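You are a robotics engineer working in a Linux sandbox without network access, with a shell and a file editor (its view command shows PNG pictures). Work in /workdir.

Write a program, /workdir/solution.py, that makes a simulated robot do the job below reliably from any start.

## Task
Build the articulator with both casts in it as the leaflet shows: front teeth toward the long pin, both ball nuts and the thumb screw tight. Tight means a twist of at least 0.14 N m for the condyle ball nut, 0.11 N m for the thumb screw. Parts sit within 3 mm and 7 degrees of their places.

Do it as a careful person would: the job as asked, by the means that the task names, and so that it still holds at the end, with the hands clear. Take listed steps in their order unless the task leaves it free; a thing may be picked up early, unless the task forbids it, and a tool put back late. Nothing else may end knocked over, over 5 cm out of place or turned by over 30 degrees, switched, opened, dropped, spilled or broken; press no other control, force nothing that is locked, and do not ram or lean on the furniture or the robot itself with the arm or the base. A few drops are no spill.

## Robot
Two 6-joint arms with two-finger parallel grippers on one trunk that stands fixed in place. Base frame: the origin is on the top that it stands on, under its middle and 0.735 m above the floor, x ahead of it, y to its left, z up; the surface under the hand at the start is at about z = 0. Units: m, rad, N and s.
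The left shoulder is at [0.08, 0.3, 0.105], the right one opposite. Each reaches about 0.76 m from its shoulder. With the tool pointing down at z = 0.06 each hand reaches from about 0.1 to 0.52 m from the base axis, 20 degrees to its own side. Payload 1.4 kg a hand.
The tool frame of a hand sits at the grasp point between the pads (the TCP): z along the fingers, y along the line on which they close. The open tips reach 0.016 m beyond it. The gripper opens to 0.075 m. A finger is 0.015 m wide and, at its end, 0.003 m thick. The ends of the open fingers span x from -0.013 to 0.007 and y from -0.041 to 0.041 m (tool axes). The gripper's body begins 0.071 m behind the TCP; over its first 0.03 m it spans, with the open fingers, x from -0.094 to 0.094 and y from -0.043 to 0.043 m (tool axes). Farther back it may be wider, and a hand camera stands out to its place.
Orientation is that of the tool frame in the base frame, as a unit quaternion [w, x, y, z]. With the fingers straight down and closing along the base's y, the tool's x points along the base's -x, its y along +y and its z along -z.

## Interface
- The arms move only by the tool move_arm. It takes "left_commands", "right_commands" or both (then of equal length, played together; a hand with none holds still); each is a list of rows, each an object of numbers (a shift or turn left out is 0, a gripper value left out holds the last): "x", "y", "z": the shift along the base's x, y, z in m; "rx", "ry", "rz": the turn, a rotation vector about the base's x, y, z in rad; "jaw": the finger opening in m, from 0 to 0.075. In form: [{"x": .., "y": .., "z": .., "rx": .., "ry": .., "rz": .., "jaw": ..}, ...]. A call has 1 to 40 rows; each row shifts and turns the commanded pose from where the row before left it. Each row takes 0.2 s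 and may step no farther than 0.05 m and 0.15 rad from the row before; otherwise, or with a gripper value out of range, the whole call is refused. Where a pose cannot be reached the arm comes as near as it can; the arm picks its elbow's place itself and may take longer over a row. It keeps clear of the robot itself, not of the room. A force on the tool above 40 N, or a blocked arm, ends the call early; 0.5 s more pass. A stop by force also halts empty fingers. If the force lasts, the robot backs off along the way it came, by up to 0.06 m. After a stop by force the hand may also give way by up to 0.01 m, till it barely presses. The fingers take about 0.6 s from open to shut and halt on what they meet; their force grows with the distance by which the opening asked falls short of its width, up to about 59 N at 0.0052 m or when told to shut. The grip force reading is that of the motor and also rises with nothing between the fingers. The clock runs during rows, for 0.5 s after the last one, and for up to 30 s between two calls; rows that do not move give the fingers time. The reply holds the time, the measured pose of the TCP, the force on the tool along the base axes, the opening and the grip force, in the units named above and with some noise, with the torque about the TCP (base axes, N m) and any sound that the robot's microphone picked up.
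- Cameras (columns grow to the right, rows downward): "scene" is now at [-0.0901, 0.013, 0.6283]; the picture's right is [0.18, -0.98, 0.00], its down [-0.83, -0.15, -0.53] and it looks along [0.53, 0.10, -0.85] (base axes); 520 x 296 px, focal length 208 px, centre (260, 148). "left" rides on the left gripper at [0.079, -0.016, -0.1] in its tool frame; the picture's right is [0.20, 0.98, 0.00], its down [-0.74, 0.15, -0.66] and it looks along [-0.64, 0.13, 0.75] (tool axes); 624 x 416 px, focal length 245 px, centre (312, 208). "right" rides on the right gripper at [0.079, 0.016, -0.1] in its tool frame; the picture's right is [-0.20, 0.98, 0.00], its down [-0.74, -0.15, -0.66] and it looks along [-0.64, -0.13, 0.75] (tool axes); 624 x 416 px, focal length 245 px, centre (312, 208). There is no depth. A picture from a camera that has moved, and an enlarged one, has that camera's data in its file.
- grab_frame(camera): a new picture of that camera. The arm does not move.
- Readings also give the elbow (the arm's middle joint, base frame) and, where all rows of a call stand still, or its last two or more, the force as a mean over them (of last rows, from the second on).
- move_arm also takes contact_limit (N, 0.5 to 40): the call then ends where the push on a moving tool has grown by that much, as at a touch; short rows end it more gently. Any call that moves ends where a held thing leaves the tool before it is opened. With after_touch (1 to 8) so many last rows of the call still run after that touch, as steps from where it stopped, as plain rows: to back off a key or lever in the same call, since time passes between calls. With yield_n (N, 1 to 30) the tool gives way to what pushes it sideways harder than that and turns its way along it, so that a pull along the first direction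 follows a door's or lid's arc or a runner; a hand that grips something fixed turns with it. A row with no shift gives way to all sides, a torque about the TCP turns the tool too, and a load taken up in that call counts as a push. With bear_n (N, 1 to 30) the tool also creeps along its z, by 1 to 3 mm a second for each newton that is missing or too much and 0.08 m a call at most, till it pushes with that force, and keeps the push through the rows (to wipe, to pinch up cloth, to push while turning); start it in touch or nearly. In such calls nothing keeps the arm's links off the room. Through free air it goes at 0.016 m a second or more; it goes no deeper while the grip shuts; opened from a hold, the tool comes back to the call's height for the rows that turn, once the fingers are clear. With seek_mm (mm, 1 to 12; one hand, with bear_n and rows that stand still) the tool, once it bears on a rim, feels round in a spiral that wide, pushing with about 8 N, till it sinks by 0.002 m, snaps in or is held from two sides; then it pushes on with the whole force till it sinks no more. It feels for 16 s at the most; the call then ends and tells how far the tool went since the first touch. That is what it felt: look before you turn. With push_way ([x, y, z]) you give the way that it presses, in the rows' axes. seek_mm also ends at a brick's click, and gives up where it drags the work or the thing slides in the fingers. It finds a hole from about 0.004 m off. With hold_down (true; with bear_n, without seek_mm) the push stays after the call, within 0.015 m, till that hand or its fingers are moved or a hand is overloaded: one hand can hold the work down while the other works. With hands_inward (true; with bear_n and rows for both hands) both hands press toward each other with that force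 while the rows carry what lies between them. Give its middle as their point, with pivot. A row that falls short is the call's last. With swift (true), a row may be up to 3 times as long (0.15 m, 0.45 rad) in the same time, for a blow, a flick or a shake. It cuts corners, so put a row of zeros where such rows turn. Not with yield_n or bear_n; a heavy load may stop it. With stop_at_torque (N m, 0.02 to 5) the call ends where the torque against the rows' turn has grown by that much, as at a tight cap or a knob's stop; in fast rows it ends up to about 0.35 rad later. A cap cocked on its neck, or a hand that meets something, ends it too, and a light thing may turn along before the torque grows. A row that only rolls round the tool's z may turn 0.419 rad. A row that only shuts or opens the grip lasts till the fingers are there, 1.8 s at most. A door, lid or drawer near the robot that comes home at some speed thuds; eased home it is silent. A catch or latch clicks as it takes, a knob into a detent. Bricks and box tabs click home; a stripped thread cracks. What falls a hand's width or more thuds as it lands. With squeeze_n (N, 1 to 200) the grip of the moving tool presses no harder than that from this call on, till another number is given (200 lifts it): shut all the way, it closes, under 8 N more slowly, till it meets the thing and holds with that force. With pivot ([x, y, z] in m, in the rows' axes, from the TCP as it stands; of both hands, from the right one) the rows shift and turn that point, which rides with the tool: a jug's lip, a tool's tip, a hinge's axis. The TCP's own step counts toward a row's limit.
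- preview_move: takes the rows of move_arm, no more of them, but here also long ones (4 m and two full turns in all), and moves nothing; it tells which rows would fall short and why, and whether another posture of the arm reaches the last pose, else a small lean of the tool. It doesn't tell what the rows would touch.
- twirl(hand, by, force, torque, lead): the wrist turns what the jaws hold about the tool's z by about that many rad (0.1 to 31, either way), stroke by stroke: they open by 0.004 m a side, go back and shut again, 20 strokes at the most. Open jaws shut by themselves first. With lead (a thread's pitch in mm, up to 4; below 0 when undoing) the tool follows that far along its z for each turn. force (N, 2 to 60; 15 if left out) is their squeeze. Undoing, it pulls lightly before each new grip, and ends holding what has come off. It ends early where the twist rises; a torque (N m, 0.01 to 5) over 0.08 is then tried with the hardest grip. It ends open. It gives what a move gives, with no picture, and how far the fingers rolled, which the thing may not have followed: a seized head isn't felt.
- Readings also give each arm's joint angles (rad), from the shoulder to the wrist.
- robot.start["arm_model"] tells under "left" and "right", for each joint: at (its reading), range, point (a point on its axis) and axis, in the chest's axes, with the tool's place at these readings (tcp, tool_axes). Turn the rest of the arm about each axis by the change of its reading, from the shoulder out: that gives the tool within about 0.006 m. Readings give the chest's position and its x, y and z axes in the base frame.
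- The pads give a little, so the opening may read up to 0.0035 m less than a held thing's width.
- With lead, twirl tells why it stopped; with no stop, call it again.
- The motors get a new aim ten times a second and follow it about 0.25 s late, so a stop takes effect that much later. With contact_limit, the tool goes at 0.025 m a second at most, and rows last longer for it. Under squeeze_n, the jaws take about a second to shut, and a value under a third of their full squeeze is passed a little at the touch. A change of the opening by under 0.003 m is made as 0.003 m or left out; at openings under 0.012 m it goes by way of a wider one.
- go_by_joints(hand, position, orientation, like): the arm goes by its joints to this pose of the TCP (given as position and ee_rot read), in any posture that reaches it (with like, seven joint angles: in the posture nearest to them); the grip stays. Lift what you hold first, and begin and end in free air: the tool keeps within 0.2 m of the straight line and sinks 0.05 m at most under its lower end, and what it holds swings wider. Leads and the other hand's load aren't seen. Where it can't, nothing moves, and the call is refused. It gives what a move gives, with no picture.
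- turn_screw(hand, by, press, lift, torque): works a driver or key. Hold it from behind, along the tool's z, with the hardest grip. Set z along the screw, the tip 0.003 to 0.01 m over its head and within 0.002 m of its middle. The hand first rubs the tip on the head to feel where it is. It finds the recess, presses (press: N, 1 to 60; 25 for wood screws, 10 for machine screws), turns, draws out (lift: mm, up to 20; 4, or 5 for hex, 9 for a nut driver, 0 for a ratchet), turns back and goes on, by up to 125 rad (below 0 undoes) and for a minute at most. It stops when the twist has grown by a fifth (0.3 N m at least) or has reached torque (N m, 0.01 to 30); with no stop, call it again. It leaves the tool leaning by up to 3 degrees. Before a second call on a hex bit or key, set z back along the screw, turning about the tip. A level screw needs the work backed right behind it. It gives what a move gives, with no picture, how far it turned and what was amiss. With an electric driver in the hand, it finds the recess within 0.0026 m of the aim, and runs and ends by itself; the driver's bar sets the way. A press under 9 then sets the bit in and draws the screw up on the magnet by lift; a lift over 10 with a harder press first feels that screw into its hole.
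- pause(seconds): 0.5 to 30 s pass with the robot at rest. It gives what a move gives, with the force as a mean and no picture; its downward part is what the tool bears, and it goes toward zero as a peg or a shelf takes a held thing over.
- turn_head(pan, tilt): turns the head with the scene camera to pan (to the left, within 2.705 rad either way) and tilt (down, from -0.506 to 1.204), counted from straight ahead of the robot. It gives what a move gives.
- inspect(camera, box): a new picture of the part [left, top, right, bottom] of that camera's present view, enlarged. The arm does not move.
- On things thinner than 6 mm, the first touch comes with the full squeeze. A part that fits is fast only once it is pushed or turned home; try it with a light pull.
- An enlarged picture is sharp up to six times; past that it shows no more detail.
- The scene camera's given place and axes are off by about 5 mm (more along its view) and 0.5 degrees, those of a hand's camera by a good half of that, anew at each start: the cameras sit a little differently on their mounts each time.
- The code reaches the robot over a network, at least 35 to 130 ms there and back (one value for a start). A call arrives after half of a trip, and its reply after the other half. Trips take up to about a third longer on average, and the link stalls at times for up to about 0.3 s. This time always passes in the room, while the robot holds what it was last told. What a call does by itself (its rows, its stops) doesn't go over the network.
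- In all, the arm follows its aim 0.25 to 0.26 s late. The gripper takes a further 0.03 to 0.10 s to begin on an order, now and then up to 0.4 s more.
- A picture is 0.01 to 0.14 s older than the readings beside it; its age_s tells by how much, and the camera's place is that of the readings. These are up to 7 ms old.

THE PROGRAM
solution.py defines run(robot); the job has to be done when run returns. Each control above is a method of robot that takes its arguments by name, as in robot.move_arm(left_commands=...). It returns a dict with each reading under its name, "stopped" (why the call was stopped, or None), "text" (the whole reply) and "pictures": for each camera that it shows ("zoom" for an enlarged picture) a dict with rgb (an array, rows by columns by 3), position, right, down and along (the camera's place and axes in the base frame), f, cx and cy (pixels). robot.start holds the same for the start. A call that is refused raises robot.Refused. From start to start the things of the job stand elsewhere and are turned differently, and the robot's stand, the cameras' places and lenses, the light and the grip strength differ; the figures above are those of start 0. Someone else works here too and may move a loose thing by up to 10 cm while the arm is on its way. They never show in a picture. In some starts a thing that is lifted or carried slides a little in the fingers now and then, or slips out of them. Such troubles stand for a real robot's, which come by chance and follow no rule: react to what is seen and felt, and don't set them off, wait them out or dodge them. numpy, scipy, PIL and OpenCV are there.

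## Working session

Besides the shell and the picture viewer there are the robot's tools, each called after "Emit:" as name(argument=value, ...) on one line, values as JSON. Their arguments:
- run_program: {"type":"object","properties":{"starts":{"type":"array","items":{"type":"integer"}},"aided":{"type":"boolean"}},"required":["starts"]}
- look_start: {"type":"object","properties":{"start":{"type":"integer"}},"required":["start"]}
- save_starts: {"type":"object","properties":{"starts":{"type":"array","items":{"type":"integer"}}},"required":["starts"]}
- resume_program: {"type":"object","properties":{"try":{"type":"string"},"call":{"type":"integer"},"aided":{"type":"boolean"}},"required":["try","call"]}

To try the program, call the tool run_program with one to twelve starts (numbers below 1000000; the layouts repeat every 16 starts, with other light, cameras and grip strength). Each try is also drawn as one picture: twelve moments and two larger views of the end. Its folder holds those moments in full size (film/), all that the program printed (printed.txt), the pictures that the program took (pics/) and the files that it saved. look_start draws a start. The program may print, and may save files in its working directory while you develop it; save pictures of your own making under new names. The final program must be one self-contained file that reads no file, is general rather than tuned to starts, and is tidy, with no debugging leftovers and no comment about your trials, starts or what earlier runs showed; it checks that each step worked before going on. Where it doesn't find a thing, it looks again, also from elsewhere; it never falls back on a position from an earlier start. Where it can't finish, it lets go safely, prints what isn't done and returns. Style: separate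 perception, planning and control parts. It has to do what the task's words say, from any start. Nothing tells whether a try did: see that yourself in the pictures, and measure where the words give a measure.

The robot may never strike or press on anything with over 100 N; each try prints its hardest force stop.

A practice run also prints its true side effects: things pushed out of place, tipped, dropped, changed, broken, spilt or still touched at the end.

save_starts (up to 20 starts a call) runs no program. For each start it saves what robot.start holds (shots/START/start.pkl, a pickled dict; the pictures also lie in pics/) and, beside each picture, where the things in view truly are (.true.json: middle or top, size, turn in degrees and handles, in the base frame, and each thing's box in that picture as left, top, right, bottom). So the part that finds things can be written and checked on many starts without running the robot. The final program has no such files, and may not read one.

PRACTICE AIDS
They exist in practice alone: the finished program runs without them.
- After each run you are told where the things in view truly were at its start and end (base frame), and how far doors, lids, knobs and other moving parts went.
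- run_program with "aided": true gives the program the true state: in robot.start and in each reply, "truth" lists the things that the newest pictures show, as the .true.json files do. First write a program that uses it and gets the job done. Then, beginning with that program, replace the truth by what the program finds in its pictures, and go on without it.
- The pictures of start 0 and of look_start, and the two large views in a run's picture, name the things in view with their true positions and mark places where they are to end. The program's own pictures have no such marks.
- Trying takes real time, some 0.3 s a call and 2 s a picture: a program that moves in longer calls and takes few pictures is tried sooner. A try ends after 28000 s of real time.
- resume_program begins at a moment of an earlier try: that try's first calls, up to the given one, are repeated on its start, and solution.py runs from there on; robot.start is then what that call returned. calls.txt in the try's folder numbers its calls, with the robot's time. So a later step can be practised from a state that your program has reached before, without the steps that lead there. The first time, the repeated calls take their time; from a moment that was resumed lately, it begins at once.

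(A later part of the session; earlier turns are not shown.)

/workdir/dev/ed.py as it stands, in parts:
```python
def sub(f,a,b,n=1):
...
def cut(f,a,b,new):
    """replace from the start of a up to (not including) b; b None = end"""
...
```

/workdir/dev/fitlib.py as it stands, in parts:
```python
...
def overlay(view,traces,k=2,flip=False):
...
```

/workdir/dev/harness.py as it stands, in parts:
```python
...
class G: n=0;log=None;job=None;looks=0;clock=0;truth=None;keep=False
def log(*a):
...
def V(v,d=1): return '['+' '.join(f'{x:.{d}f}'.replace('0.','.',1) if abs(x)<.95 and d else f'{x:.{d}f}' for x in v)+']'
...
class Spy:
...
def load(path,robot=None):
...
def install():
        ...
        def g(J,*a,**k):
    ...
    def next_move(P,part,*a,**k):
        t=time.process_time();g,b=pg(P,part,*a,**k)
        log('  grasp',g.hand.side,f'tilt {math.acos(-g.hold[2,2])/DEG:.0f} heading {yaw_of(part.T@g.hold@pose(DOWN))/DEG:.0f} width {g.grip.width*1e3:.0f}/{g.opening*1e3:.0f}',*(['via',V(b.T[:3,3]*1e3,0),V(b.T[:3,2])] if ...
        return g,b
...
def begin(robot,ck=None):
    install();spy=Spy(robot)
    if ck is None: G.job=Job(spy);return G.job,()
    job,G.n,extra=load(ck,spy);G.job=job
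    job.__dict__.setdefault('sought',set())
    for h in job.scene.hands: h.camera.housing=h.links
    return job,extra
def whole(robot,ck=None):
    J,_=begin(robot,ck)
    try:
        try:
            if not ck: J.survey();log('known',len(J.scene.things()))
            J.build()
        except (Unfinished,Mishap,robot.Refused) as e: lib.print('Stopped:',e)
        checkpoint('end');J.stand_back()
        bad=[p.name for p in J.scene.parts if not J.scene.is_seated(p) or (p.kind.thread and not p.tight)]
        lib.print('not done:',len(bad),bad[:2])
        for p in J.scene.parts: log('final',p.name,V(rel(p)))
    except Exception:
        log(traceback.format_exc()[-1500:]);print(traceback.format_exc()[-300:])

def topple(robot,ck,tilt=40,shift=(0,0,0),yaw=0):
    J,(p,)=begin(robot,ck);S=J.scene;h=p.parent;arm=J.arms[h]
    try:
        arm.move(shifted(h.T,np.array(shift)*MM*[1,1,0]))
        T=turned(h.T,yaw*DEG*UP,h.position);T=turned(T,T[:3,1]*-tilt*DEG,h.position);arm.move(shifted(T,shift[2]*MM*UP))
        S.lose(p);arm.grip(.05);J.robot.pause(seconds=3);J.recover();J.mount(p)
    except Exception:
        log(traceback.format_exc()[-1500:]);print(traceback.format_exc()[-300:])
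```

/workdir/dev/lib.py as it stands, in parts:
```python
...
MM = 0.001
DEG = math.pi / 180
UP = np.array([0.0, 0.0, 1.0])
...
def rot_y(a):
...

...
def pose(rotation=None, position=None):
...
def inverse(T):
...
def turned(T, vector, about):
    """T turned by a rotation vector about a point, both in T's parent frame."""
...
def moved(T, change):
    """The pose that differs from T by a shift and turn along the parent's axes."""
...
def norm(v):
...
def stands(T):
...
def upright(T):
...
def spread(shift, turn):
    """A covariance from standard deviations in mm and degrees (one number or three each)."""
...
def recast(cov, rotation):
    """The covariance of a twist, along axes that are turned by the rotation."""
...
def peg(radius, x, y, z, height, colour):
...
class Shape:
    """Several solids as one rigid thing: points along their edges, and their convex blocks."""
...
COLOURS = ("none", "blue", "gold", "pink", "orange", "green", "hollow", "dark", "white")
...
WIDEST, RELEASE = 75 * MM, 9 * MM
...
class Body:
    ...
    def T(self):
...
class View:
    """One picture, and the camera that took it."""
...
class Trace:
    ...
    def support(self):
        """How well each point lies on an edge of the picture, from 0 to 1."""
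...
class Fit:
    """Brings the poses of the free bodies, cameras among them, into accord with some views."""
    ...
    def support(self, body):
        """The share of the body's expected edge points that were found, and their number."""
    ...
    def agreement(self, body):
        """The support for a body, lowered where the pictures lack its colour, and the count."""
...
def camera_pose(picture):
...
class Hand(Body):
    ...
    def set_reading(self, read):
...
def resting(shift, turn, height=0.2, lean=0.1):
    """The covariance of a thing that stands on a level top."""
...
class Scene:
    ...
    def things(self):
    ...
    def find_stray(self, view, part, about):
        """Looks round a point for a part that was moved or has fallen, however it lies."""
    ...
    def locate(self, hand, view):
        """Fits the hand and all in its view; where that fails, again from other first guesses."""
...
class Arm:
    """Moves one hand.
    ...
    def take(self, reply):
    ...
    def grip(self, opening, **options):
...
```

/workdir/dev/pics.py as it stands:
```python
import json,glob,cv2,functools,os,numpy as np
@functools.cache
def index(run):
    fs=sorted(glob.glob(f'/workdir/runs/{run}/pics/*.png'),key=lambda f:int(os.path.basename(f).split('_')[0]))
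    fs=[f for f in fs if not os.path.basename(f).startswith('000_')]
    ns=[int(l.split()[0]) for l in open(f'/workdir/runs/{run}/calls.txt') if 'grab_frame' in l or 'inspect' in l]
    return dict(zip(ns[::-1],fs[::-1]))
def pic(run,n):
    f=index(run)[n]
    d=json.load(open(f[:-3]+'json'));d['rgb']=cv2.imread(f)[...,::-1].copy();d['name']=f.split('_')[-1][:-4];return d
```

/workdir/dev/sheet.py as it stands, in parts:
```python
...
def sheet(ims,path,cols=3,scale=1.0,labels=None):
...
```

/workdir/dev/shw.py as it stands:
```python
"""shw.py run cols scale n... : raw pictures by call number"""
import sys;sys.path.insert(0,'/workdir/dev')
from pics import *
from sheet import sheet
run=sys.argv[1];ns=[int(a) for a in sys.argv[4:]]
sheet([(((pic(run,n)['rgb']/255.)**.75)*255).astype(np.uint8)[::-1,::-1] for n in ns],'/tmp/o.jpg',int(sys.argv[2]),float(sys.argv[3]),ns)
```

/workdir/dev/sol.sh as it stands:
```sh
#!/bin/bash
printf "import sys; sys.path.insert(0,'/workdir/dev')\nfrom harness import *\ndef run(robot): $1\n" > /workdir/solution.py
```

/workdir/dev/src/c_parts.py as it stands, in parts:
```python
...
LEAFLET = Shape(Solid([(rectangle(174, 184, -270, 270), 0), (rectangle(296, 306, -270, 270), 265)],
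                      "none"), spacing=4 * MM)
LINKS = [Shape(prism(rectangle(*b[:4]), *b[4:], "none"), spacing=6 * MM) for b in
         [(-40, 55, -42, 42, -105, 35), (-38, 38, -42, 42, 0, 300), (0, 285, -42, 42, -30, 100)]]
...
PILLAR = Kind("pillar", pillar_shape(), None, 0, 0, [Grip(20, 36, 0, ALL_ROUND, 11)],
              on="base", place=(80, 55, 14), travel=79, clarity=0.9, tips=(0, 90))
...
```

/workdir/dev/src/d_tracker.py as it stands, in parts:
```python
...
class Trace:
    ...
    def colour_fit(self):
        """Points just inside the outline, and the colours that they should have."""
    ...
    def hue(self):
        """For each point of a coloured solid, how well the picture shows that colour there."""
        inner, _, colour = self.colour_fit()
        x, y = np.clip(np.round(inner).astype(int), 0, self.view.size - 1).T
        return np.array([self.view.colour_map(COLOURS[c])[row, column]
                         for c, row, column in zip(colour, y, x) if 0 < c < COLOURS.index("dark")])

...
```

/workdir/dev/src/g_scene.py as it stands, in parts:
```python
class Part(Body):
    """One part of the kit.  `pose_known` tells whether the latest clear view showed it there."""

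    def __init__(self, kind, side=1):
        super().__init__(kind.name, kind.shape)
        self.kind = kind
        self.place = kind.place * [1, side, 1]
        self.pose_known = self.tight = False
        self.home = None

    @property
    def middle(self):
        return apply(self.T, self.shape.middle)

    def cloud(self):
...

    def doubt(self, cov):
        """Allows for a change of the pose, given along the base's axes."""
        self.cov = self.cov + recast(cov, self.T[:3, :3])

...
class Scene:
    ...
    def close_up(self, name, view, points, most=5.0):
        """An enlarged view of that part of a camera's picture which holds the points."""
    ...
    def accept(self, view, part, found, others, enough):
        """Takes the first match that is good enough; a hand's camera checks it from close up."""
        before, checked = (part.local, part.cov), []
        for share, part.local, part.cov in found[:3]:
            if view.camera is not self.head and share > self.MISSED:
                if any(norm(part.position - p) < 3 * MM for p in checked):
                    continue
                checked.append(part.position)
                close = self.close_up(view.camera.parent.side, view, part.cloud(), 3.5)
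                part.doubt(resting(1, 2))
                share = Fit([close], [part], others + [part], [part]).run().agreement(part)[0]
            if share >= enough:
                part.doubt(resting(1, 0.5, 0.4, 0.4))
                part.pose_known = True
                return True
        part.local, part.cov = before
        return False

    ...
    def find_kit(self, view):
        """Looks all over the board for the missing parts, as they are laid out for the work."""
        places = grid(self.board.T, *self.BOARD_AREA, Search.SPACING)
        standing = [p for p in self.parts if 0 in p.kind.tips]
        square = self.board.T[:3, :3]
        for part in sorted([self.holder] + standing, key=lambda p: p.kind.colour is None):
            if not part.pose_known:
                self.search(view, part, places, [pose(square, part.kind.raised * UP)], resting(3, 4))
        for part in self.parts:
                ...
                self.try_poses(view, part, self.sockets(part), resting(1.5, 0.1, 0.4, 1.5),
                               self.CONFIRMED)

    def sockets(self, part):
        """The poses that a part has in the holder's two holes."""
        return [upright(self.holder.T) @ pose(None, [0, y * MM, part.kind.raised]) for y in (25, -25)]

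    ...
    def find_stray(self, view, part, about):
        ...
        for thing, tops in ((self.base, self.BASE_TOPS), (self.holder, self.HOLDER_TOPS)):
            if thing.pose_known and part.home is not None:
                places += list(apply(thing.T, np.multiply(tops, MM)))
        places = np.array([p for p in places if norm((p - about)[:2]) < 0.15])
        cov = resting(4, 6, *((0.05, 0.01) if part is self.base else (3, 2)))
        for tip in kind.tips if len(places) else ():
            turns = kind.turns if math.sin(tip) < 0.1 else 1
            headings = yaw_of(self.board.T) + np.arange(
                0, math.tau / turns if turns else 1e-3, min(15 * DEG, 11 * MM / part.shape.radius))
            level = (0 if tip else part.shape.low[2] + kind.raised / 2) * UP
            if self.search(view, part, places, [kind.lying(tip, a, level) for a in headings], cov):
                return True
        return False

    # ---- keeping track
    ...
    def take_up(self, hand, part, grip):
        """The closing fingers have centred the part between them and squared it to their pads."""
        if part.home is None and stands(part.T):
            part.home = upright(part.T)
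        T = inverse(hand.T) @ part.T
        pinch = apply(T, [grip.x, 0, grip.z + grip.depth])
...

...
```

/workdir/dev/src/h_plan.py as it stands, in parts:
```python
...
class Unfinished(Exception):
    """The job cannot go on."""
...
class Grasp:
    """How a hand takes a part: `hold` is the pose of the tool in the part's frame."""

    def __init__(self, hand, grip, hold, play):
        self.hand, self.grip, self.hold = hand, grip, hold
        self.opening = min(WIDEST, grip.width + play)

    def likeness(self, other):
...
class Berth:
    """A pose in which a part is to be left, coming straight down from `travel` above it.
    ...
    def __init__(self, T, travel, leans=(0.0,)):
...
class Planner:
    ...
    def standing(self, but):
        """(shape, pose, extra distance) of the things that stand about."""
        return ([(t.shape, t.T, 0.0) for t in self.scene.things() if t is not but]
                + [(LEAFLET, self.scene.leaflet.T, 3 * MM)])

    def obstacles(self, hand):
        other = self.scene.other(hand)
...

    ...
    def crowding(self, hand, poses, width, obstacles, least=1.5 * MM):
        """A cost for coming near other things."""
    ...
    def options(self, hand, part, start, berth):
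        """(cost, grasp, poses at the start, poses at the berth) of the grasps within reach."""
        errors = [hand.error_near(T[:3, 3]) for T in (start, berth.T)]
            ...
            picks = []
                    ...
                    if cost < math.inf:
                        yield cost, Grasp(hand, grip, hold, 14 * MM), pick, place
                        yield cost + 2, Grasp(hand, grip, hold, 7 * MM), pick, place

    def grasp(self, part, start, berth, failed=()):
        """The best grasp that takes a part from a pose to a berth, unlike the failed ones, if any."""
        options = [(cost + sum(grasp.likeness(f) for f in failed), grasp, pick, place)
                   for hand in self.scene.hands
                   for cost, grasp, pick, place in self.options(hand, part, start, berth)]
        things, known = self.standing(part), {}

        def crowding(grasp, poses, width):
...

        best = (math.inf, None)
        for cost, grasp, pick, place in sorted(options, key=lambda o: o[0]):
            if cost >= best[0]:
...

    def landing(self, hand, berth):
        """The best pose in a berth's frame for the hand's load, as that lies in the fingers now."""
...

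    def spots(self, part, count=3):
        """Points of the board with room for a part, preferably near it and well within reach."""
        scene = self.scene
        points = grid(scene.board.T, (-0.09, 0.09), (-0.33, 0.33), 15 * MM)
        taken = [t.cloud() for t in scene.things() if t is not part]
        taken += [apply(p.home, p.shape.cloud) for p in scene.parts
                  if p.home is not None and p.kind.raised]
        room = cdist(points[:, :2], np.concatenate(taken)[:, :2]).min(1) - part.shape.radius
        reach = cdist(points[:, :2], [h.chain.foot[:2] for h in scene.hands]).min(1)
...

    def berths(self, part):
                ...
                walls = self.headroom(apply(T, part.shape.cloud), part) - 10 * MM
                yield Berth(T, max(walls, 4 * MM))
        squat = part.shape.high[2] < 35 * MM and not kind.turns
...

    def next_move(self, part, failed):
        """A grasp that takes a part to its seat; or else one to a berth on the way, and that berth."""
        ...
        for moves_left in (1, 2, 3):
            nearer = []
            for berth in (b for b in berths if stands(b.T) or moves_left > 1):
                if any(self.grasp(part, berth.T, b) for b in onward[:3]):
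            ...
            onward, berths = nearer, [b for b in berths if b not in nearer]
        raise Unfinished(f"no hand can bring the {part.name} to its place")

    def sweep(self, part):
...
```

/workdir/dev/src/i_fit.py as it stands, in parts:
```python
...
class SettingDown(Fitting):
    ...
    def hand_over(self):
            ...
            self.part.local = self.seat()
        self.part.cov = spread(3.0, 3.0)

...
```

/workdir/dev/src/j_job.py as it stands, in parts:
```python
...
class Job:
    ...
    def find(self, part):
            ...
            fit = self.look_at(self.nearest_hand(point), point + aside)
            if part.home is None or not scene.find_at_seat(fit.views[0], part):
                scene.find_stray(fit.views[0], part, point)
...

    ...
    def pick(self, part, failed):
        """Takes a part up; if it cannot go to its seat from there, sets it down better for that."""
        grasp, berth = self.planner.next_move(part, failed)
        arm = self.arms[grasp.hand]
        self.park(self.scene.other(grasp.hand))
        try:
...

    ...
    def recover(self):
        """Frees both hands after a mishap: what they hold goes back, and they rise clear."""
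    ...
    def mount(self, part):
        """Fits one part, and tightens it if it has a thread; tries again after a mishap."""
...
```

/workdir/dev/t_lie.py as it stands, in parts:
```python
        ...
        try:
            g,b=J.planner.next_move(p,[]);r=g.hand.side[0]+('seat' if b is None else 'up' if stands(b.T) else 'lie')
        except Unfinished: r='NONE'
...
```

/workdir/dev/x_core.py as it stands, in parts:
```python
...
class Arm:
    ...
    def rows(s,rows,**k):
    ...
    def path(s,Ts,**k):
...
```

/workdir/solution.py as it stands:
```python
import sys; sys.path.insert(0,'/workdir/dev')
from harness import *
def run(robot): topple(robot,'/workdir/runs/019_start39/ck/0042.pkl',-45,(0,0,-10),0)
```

View /tmp/o.jpg

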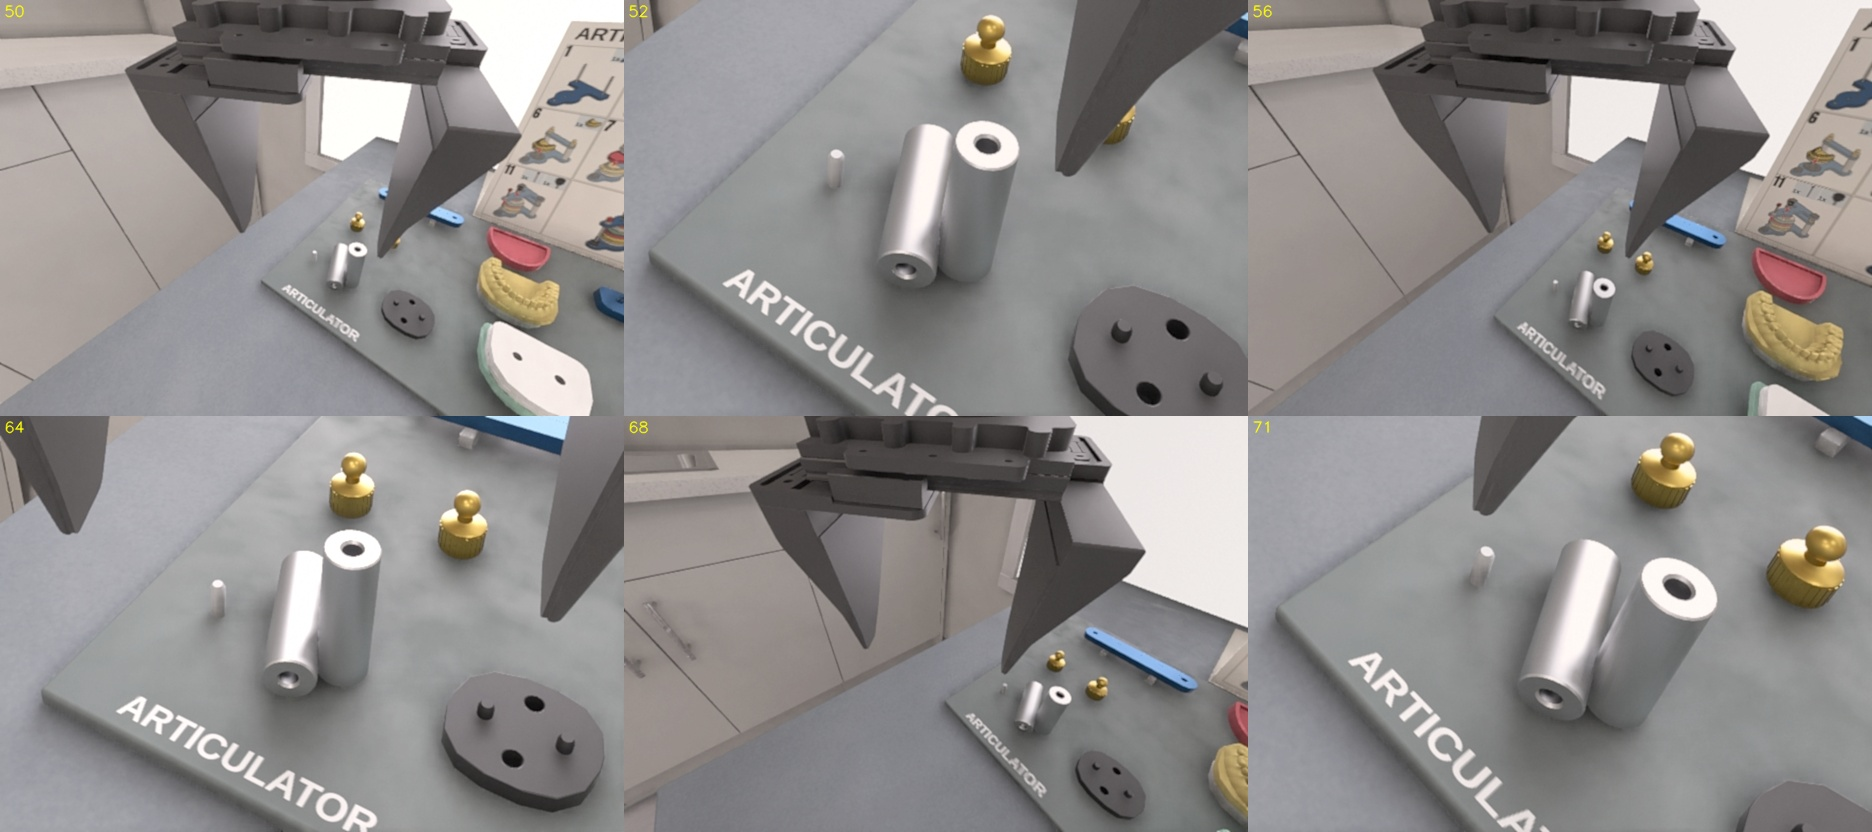

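```bash
cd /workdir/dev; export OMP_NUM_THREADS=1 OPENBLAS_NUM_THREADS=1; ls ../runs/019_start39/film | tail -4; cat > /tmp/t.py <<'E'
import sys; sys.path.insert(0,'/workdir/dev')
from harness import *
from pics import pic
run='020_start39'
J,_,(p,_)=load(f'/workdir/runs/{run}/ck/0071.pkl');S=J.scene;h=S.hands[0];T=p.local;ims=[]
print(V(p.middle*1e3),V(T[:3,2],2))
for a,b in((50,52),(62,64)):
    P=pic(run,a);h.set_reading(camera_pose(P)@inverse(h.stated_mount));S.locate(h,View(P,h.camera))
    v=View(pic(run,b),h.camera)
    for flip in(0,1):
        p.local=T@(pose(rot_y(math.pi),[0,0,.0589]) if flip else np.eye(4));p.cov=spread(2,3)
        f=Fit([v],[p],S.things(),[p]).run();print(b,flip,f.support(p),f.agreement(p),V(p.middle*1e3))
    ims.append(overlay(v,f.traces,1,True))
# empty board, from above
for r in ('019_start39',):
  import glob
  for tag,side in (('pick upper cast',0),('pick incisal pin',1),('pick thumb screw',1),('pick wax bite',0)):
    L=[l.split() for l in open(f'/workdir/runs/{r}/log.txt')];k=[i for i,l in enumerate(L) if tag in ' '.join(l)][0]
    n=[int(l[0])-1 for l in L[k:] if l[2]=='look'][0];ims.append(pic(r,n)['rgb'][::-1,::-1])
sheet(ims,'/tmp/o.jpg',3)
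E
python3 /tmp/t.py
```

```text
08_944s.png
09_1163s.png
10_1431s.png
11_1739s.png
[349.8 354.4 18.9] [-0.98 -.21 -.00]
52 0 (0.8016025569832065, 113) (np.float64(0.3115719441617146), 113) [352.4 354.6 18.0]
52 1 (0.8912558242147683, 89) (0.8912558242147683, 89) [350.4 354.2 18.0]
64 0 (0.819531677103115, 104) (np.float64(0.47952411688369173), 104) [350.5 354.1 17.8]
64 1 (0.8060741551313981, 82) (0.8060741551313981, 82) [350.6 354.1 17.8]Traceback (most recent call last):
  File "/tmp/t.py", line 19, in <module>
    n=[int(l[0])-1 for l in L[k:] if l[2]=='look'][0];ims.append(pic(r,n)['rgb'][::-1,::-1])
                                                                 ~~~^^^^^
  File "/workdir/dev/pics.py", line 9, in pic
    f=index(run)[n]
      ~~~~~~~~~~^^^
KeyError: 717
```

View /tmp/o.jpg

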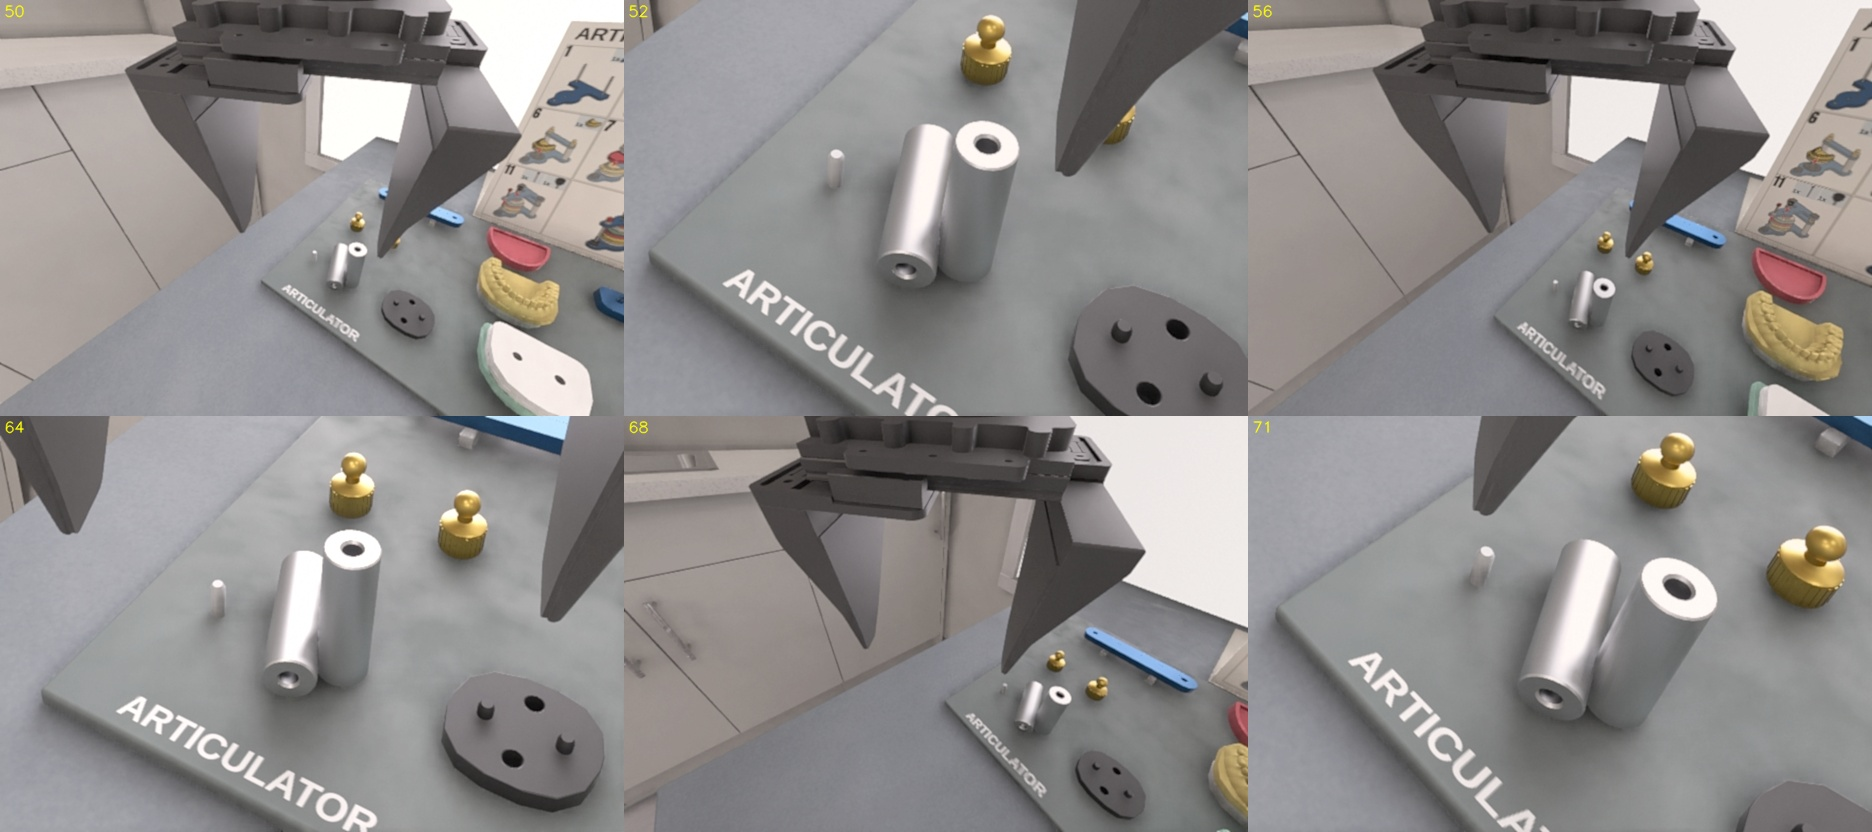

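```bash
cd /workdir; python3 -c "
import cv2
im=cv2.imread('runs/019_start39/film.png');print(im.shape)
h=im.shape[0];cv2.imwrite('/tmp/o.jpg',im[int(h*.55):])"
```

```text
(1000, 1280, 3)
```

View /tmp/o.jpg

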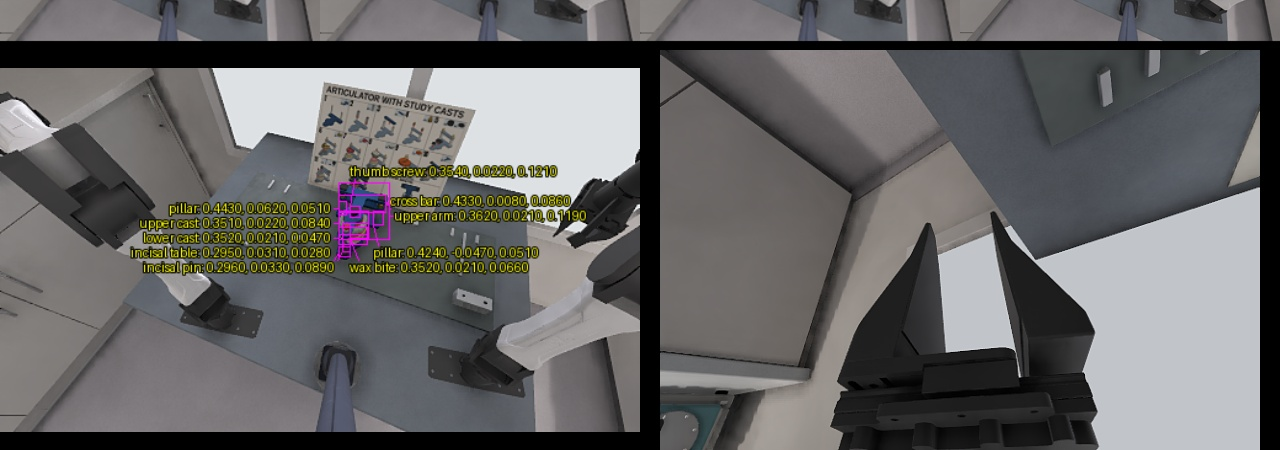

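```bash
cd /workdir/dev; python3 shw.py 019_start39 2 1.3 393 158
```

```text
(no output)
```

View /tmp/o.jpg

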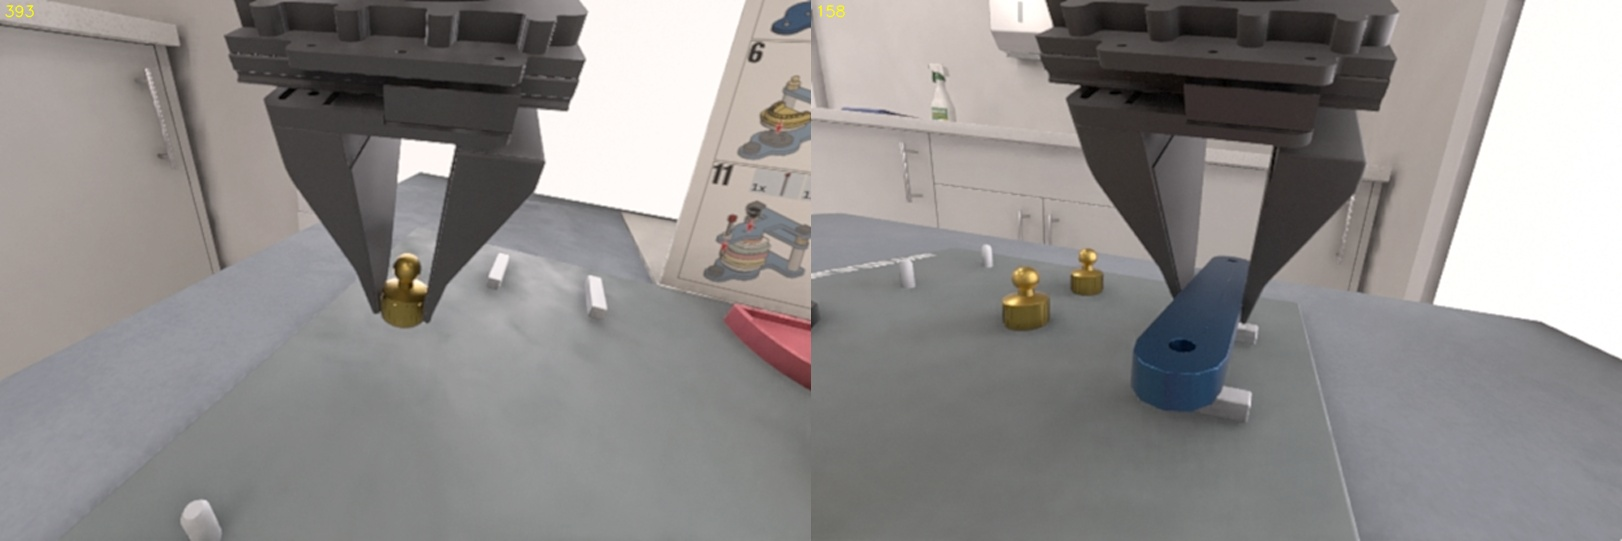

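```bash
cd /workdir/dev; export OMP_NUM_THREADS=1 OPENBLAS_NUM_THREADS=1; cat > /tmp/e.py <<'E'
import sys; sys.path.insert(0,'/workdir/dev')
from ed import *
sub('src/d_tracker.py','if 0 < c < COLOURS.index("dark")])','if 0 < c < last])')
sub('src/d_tracker.py','''        inner, _, colour = self.colour_fit()
''','''        inner, _, colour = self.colour_fit()
        last = COLOURS.index("dark" if stands(self.body.T) else "hollow")
''')
f='src/c_parts.py'
sub(f,'''LINKS = [''','''PILLAR_PEG = Shape(peg(2.9, 0, 0, 0, 15, "none"))
LINKS = [''')
f='src/g_scene.py'
sub(f,'''    """One part of the kit.  `pose_known` tells whether the latest clear view showed it there."""
''','''    """One part of the kit.

    `pose_known` tells whether the latest clear view showed it there; `home` is where it was laid
    out for the work.
    """
''')
sub(f,'self.pose_known = self.tight = False','self.pose_known = self.handled = self.tight = False')
sub(f,'''    def doubt(self, cov):''','''    def reverse(self):
        """Takes the other end of a part whose ends are alike as its top."""
        self.local = self.local @ turned(np.eye(4), [0, math.pi, 0], self.shape.middle)

    def stand_in(self, twin):
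        """Changes roles with a like part."""
        for name in ("local", "cov", "home", "handled"):
            vars(self)[name], vars(twin)[name] = vars(twin)[name], vars(self)[name]

    def doubt(self, cov):''')
sub(f,'''                               self.CONFIRMED)

''','''                               self.CONFIRMED)
            if part.pose_known and part.home is None:
                part.home = upright(part.T)

''')
sub(f,'if thing.pose_known and part.home is not None:','if thing.pose_known and part.handled:')
sub(f,'''for a in headings], cov):
                return True''','''for a in headings], cov):
                if tip and kind is PILLAR and (part.middle - about) @ part.T[:3, 2] < 0:
                    part.reverse()
                return True''')
sub(f,'''        if part.home is None and stands(part.T):
            part.home = upright(part.T)
''','''        if not part.handled and part.home is not None and norm((part.home - part.T)[:3, 3]) < 10 * MM:
            part.home = upright(part.T)
        part.handled = True
''')
f='src/h_plan.py'
cut(f,'        return ([(t.shape, t.T, 0.0)','    def obstacles','''        scene = self.scene
        pegs = [p.home for p in scene.parts if p.kind is PILLAR and p.home is not None]
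        return ([(t.shape, t.T, 0.0) for t in scene.things() if t is not but]
                + [(PILLAR_PEG, T, 0.0) for T in pegs] + [(LEAFLET, scene.leaflet.T, 3 * MM)])

''')
sub(f,'if p.home is not None and p.kind.raised]','if p.home is not None and (p.kind.raised or p.kind is PILLAR)]')
sub(f,'yield Berth(T, max(walls, 4 * MM))','yield Berth(T, max(walls, PILLAR_PEG.high[2] if kind is PILLAR else 4 * MM))')
sub(f,'''        raise Unfinished(f"no hand can bring the {part.name} to its place")
''','''        return None, None
''')
f='src/j_job.py'
sub(f,'if part.home is None or not scene.find_at_seat','if not part.handled or not scene.find_at_seat')
sub(f,'''        grasp, berth = self.planner.next_move(part, failed)
''','''        for twin in self.scene.things():
            if twin.kind is part.kind and twin.parent is None and not stands(part.T) and stands(twin.T):
                part.stand_in(twin)
        grasp, berth = self.planner.next_move(part, failed)
        if not grasp and part.kind is PILLAR and not stands(part.T):
            part.reverse()
            grasp, berth = self.planner.next_move(part, failed)
        if not grasp:
            raise Unfinished(f"no hand can bring the {part.name} to its place")
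''')
f='harness.py'
sub(f,"        log('  grasp',","        if g: log('  grasp',")
sub(f,"""    for h in job.scene.hands: h.camera""","""    for p in job.scene.parts+[job.scene.base,job.scene.holder]:
        if 'handled' not in vars(p): p.handled=p.home is not None;p.home=upright(p.T) if p.home is None else p.home
    for h in job.scene.hands: h.camera""")
sub(f,"J.recover();J.mount(p)","J.recover();J.mount(p)\n        if p is S.parts[0]: J.mount(S.parts[1])")
E
python3 /tmp/e.py && python3 build.py; cat > lg.sh <<'E'
#!/bin/bash
# short log of a run
awk -v a=${2:-0} -v b=${3:-99999} '$1>=a && $1<=b || $1!~/^[0-9]/' /workdir/runs/$1/log.txt | grep -v -E '   m [^O]*[0-9]  $|   look|confirm|126 1 False' | cut -d' ' -f1,3- | sed 's/  */ /g' | cut -c1-150
E
chmod +x lg.sh
```

```text
(no output)
```

Emit:
resume_program(try="019_start39", call=42)

```text
start 39: the program ran to its end; ended at 443 s after 293 calls; force stops 0; side effects: none; picture: runs/021_start39/film.png
truly, at the start (base frame, m): pillar middle [0.348, 0.393, 0.038], turned -100.0 degrees; pillar middle [0.338, 0.339, 0.038], turned -100.0 degrees; cross bar middle [0.517, 0.288, 0.021], turned -100.0 degrees; incisal table middle [0.231, -0.216, 0.014], turned -100.0 degrees; lower mounting plate middle [0.326, 0.27, 0.015], turned -100.0 degrees; lower cast middle [0.397, 0.166, 0.025], turned -100.0 degrees; wax bite middle [0.486, 0.151, 0.014], turned -100.0 degrees; upper cast middle [0.302, 0.173, 0.029], turned -100.0 degrees; upper mounting plate middle [0.459, -0.149, 0.021], turned -100.0 degrees; upper arm middle [0.357, -0.294, 0.025], turned -100.0 degrees; incisal pin middle [0.213, -0.325, 0.064], turned -100.0 degrees; condyle ball nut middle [0.434, 0.363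, 0.023], turned -100.0 degrees; condyle ball nut middle [0.424, 0.309, 0.023], turned -100.0 degrees; thumb screw middle [0.221, -0.275, 0.038], turned -100.0 degrees; articulator base middle [0.364, 0.02, 0.055], turned -100.0 degrees; articulator work board middle [0.368, 0.019, 0.019], turned -100.0 degrees
truly, at the end (base frame, m): pillar middle [0.442, 0.063, 0.052], turned -53.0 degrees; pillar middle [0.424, -0.046, 0.052], turned -144.0 degrees; cross bar middle [0.517, 0.288, 0.021], turned -100.0 degrees; incisal table middle [0.231, -0.216, 0.014], turned -100.0 degrees; lower mounting plate middle [0.326, 0.27, 0.015], turned -100.0 degrees; lower cast middle [0.397, 0.166, 0.025], turned -100.0 degrees; wax bite middle [0.486, 0.151, 0.014], turned -100.0 degrees; upper cast middle [0.302, 0.173, 0.029], turned -100.0 degrees; upper mounting plate middle [0.459, -0.149, 0.021], turned -100.0 degrees; upper arm middle [0.358, -0.294, 0.025], turned -100.0 degrees; incisal pin middle [0.213, -0.325, 0.064], turned -100.0 degrees; condyle ball nut middle [0.424, 0.309, 0.023], turned -100.0 degrees; thumb screw middle [0.221, -0.275, 0.038], turned -100.0 degrees; articulator base middle [0.364, 0.02, 0.055], turned -100.0 degrees; articulator work board middle [0.368, 0.019, 0.019], turned -100.0 degrees; leaflet middle [0.619, -0.025, 0.133], turned -100.0 degrees
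```

```bash
cd /workdir; dev/lg.sh 021_start39 | head -60
```

```text
46 pause seconds=3 [.1 -.6 -.9 -.1 -.6 .2] F [-2 -1 -1] T -0.05 w 50.0 0 
46 == checkpoint recover 
51 search pillar 40 1 False 0s
52 search pillar 40 24 False 1s
57 search pillar 41 1 False 0s
60 search pillar 41 24 False 1s
65 search pillar 41 1 False 0s
68 search pillar 41 24 False 2s
74 search pillar 30 1 False 0s
75 search pillar 30 24 True [382 363 15] 1s
75 == checkpoint pick pillar
75 grasp left tilt 30 heading 4 width 20/34 1s
90 == checkpoint place pillar
135 == after place pillar [.3 .0 .6 -.0 .4 .0]
135 == checkpoint pick pillar
135 grasp left tilt 94 heading 15 width 20/34 via [403 281 18] [-.2 -1.0 .0] 7s
189 == checkpoint pick pillar
189 grasp left tilt 97 heading -98 width 20/34 via [404 281 18] [-.2 -1.0 .0] 7s
238 == checkpoint pick pillar
238 grasp left tilt 54 heading 79 width 20/34 via [351 387 8] [.0 .0 1.0] 1s
241 catch_up pillar [1.5 2.8 -6.6 -7.9 1.0 -1.7]
277 == checkpoint pick pillar
277 grasp left tilt 25 heading 17 width 20/34 1s
296 == checkpoint place pillar
335 == after place pillar [-.2 .7 .6 .1 .4 .0]
```

```bash
cd /workdir; stat -c '%y %n' runs/021_start39/{solution.py,ck/0046.pkl,ck/0135.pkl,log.txt} runs/019_start{33,34,36,37,39,42,43,47}/{solution.py,log.txt} | cut -c12-19,36-; awk '$1>=135 && $1<=190' runs/021_start39/log.txt | grep -E 'look|confirm|squeeze' | cut -c1-100; cd dev; export OMP_NUM_THREADS=1 OPENBLAS_NUM_THREADS=1; cat > /tmp/t.py <<'E'
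import sys; sys.path.insert(0,'/workdir/dev')
from harness import *
from pics import pic
run='021_start39'
J,_,(p,_)=load(f'/workdir/runs/{run}/ck/0075.pkl');S=J.scene;h=S.hands[0];T=p.local;ims=[]
print(V(p.middle*1e3),V(T[:3,2],2))
for a,b in((50,52),):
    P=pic(run,a);h.set_reading(camera_pose(P)@inverse(h.stated_mount));w=View(P,h.camera);S.locate(h,w)
    v=View(pic(run,b),h.camera);p.pose_known=False
    def acc(view,part,found,others,enough):
        for s,part.local,part.cov in found[:3]:
            print('%.2f'%s,V(p.middle*1e3),V(p.T[:3,2],2),end=' -> ');part.doubt(resting(1,2))
            f=Fit([v],[p],others+[p],[p]).run();print('%.2f %d'%f.agreement(p),V(p.middle*1e3));ims.append(overlay(v,f.traces,1,True))
    S.accept=acc;S.find_stray(w,p,p.middle)
sheet(ims[-3:],'/tmp/o.jpg',3)
for n in (135,189,238):
    J,_,(p,_)=load(f'/workdir/runs/{run}/ck/{n:04d}.pkl');print(n,V(p.middle*1e3),V(p.T[:3,2],2),V(p.T[:3,1],2))
E
python3 /tmp/t.py
```

```text
23:54:54 runs/021_start39/solution.py
23:55:15 runs/021_start39/ck/0046.pkl
23:59:33 runs/021_start39/ck/0135.pkl
00:18:01 runs/021_start39/log.txt
21:02:39 runs/019_start33/solution.py
23:09:05 runs/019_start33/log.txt
21:02:54 runs/019_start34/solution.py
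22:07:41 runs/019_start34/log.txt
21:02:38 runs/019_start36/solution.py
23:17:13 runs/019_start36/log.txt
21:02:40 runs/019_start37/solution.py
23:30:51 runs/019_start37/log.txt
21:02:53 runs/019_start39/solution.py
22:44:46 runs/019_start39/log.txt
21:02:52 runs/019_start42/solution.py
22:41:29 runs/019_start42/log.txt
21:02:39 runs/019_start43/solution.py
22:07:08 runs/019_start43/log.txt
21:02:55 runs/019_start47/solution.py
22:38:38 runs/019_start47/log.txt
135 167s   look l 3 0.96 [.3 .2 .4]   base [1.4 .5 -.2]
135 167s   confirm pillar 0.97/357
138 180s   look l 2 0.90 [.3 -.6 1.9]   base [1.2 -.5 -.2]
138 180s   confirm pillar 0.83/247
142 186s   look l 2 0.92 [.2 .6 -.5]   base [1.4 -.7 -.2]
142 186s   confirm pillar 0.91/271
147 194s   look l 2 0.92 [-.3 .0 .4]   base [1.5 -.7 -.2]
147 194s   confirm pillar 0.92/273
152 203s   look l 2 0.92 [-.3 .6 .4]   base [1.5 -.4 -.2]
152 203s   confirm pillar 0.92/273
153 206s    m squeeze=40.0 l=2 [.1 2.5 -.1 .6 -.0 .0] F [-0 1 9] T -0.01 w 17.8 34  
156 207s   look l 2 0.91 [.4 .2 -.6] load 0.88/205 mv 0.7,0.3  base [1.6 -.5 -.2]
160 215s   look l 3 0.97 [-.6 -.6 1.4] load 0.85/206 mv 2.4,1.9 
166 224s   look l 3 0.96 [-.0 -.8 -.2] load 0.83/205 mv 1.5,1.5 
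170 228s   look l 3 0.97 [.1 .2 -.2] load 0.85/207 mv 0.4,2.1 
175 235s   look l 3 0.96 [.5 .1 -.0] load 0.84/208 mv 0.7,1.3 
179 238s   look l 3 0.96 [.1 -.1 -.0] load 0.83/209 mv 0.3,0.7 
183 243s   look l 3 0.97 [-.1 .5 .1] load 0.85/202 mv 1.5,2.5 
189 248s   look l 3 0.94 [.0 -1.1 -.2]  
189 248s   confirm pillar 0.87/335
[353.5 356.1 17.0] [0.97 .24 -.06]
0.69 [390.3 348.9 35.9] [.01 .03 1.00] -> 0.47 108 [388.3 347.9 33.7]
0.46 [447.7 336.3 37.4] [.03 -.08 1.00] -> 0.10 52 [445.3 336.2 37.8]
0.46 [449.7 336.7 36.4] [.02 -.08 1.00] -> 0.07 52 [447.6 336.8 36.7]
0.63 [352.6 354.0 17.5] [-0.99 -.11 .04] -> 0.51 105 [354.6 353.1 16.9]
0.41 [461.9 356.0 16.6] [-1.00 .03 -.01] -> 0.34 41 [460.7 356.6 16.2]
135 [353.5 354.9 17.7] [0.96 .26 -.07] [.27 -0.96 .04]
189 [399.7 253.2 17.2] [-.16 -0.98 -.13] [0.98 -.14 -.16]
238 [401.2 254.9 19.7] [-.19 -0.97 -.15] [0.98 -.20 .03]
```

```bash
cd /workdir/dev; export OMP_NUM_THREADS=1 OPENBLAS_NUM_THREADS=1; cat > /tmp/e.py <<'E'
import sys; sys.path.insert(0,'/workdir/dev')
from ed import *
f='src/g_scene.py'
sub(f,'''                close = self.close_up(view.camera.parent.side, view, part.cloud(), 3.5)
                part.doubt(resting(1, 2))
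                share = Fit([close], [part], others + [part], [part]).run().agreement(part)[0]
''','''                close = self.close_up(view.camera.parent.side, view, part.cloud(), 3.5)
                part.doubt(resting(1, 2))
                tries = []
                for part.local in [turned(part.T, a * DEG * UP, part.middle) for a in (0, 6, -6)]:
                    fit = Fit([close], [part], others + [part], [part]).run()
                    tries.append((fit.agreement(part)[0] - 0.03 * bool(tries), part.local))
                share, part.local = max(tries, key=lambda t: t[0])
''')
sub(f,'''        cov = resting(4, 6, *((0.05, 0.01) if part is self.base else (3, 2)))
        for tip in kind.tips if len(places) else ():
''','''        for tip in kind.tips if len(places) else ():
            cov = resting(4, 6, *((0.05, 0.01) if part is self.base else (0.5, 0.5) if tip else (3, 2)))
''')
sub(f,'min(15 * DEG, 11 * MM / part.shape.radius)','min(12 * DEG, 9 * MM / part.shape.radius)')
sub('src/i_fit.py','self.part.cov = spread(3.0, 3.0)','self.part.cov = recast(resting(3, 4, 0.4, 0.4), self.part.T[:3, :3])')
f='src/h_plan.py'
sub(f,'''    def __init__(self, hand, grip, hold, play):
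        self.hand, self.grip, self.hold = hand, grip, hold
''','''    def __init__(self, hand, grip, hold, play, cost):
        self.hand, self.grip, self.hold, self.cost = hand, grip, hold, cost
''')
sub(f,'"""(cost, grasp, poses at the start','"""(grasp, poses at the start')
sub(f,'yield cost, Grasp(hand, grip, hold, 14 * MM), pick, place','yield Grasp(hand, grip, hold, 14 * MM, cost), pick, place')
sub(f,'yield cost + 2, Grasp(hand, grip, hold, 7 * MM), pick, place','yield Grasp(hand, grip, hold, 7 * MM, cost + 2), pick, place')
sub(f,'''        options = [(cost + sum(grasp.likeness(f) for f in failed), grasp, pick, place)
                   for hand in self.scene.hands
                   for cost, grasp, pick, place in self.options(hand, part, start, berth)]
''','''        options = [o for hand in self.scene.hands for o in self.options(hand, part, start, berth)]
        for grasp, _, _ in options:
            grasp.cost += sum(grasp.likeness(f) for f in failed)
''')
cut(f,'''        best = (math.inf, None)
        for cost, grasp, pick''','    def landing(','''        best, least = None, math.inf
        for grasp, pick, place in sorted(options, key=lambda o: o[0].cost):
            if grasp.cost >= least:
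                break
            grasp.cost += crowding(grasp, pick, grasp.opening)
            if grasp.cost < least:
                grasp.cost += crowding(grasp, place, grasp.grip.width + RELEASE)
            if grasp.cost < least:
                best, least = grasp, grasp.cost
        return best

''')
cut(f,'''            nearer = []
''','        return None, None','''            nearer, moves = {}, []
            for berth in (b for b in berths if stands(b.T) or moves_left > 1):
                costs = [g.cost for b in onward[:3] if (g := self.grasp(part, berth.T, b))]
                if costs:
                    nearer[berth] = min(costs)
                    if grasp := self.grasp(part, part.T, berth, failed):
                        moves.append((grasp, berth))
            if moves:
                return min(moves, key=lambda m: m[0].cost + 1.5 * nearer[m[1]])
            onward, berths = sorted(nearer, key=nearer.get), [b for b in berths if b not in nearer]
''')
f='harness.py'
sub(f,'''    J,_=begin(robot,ck)
    try:
        try:''','''    J,_=begin(robot,ck);drops(list((plan or {}).get(int(os.getcwd().split('start')[-1]),[])))
    try:
        try:''')
sub(f,'def whole(robot,ck=None):','''def drops(todo):
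    """todo: (part index, k-th call while held, share of its rows, extra tilt)"""
    send=Arm.send;count={}
    def f(A,rows,**o):
        p=A.hand.load
        if p and todo and G.job.scene.parts.index(p)==todo[0][0]:
            count[p]=count.get(p,-1)+1
            if count[p]==todo[0][1]:
                _,_,share,tilt=todo.pop(0);lib.print('TEST DROP',p.name);key=A.hand.side+'_commands'
                A.take(A.robot.move_arm(**{key:rows[:max(1,round(share*len(rows)))][:40]}))
                if tilt: A.robot.move_arm(**{key:[dict(zip(('rx','ry','rz'),(A.hand.T[:3,1]*-tilt*DEG/10).tolist()))]*10})
                A.robot.move_arm(**{key:[{'jaw':min(.075,A.hand.width+.012)},{}]})
                A.take(A.robot.move_arm(**{key:[{'z':.012}]*2+[{'jaw':0.}]}));A.command=moved(A.hand.read,-A.sag);rows=[{}]
        return send(A,rows,**o)
    Arm.send=f
def whole(robot,ck=None,plan=None):''')
E
python3 /tmp/e.py && python3 build.py; sed -i "s/g,b=J.planner.next_move(p,\[\]);r=/g,b=J.planner.next_move(p,[]);r='NONE' if not g else /" t_lie.py; timeout 200 python3 t_lie.py 019_start39 pin > /tmp/a.txt 2>&1 & timeout 200 python3 t_lie.py 019_start42 screw; wait; cat /tmp/a.txt; ./sol.sh "whole(robot,None,{48:[(4,1,.3,-45)],49:[(5,1,.35,50),(8,2,1,0)],51:[(12,1,.35,0)],52:[(13,1,.4,0)],54:[(13,0,1,0)],56:[(11,0,1,0),(12,0,1,0)],57:[(9,0,1,0),(10,1,.4,0)]})"
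```

```text
42; screw; [281 -162 8]; plain 1s; 67/46:lup 2s; 67/106:NONE 24s; 67/166:rup 2s; 67/226:rlie 15s; 180/286:llie 30s; 180/346:llie 31s
39; pin; [211 -331 8]; plain 1s; 88/30:rlie 5s; 88/90:rlie 6s; 88/150:NONE 11s; 88/210:rlie 5s; 88/270:rlie 6s; 88/330:rlie 6s
```

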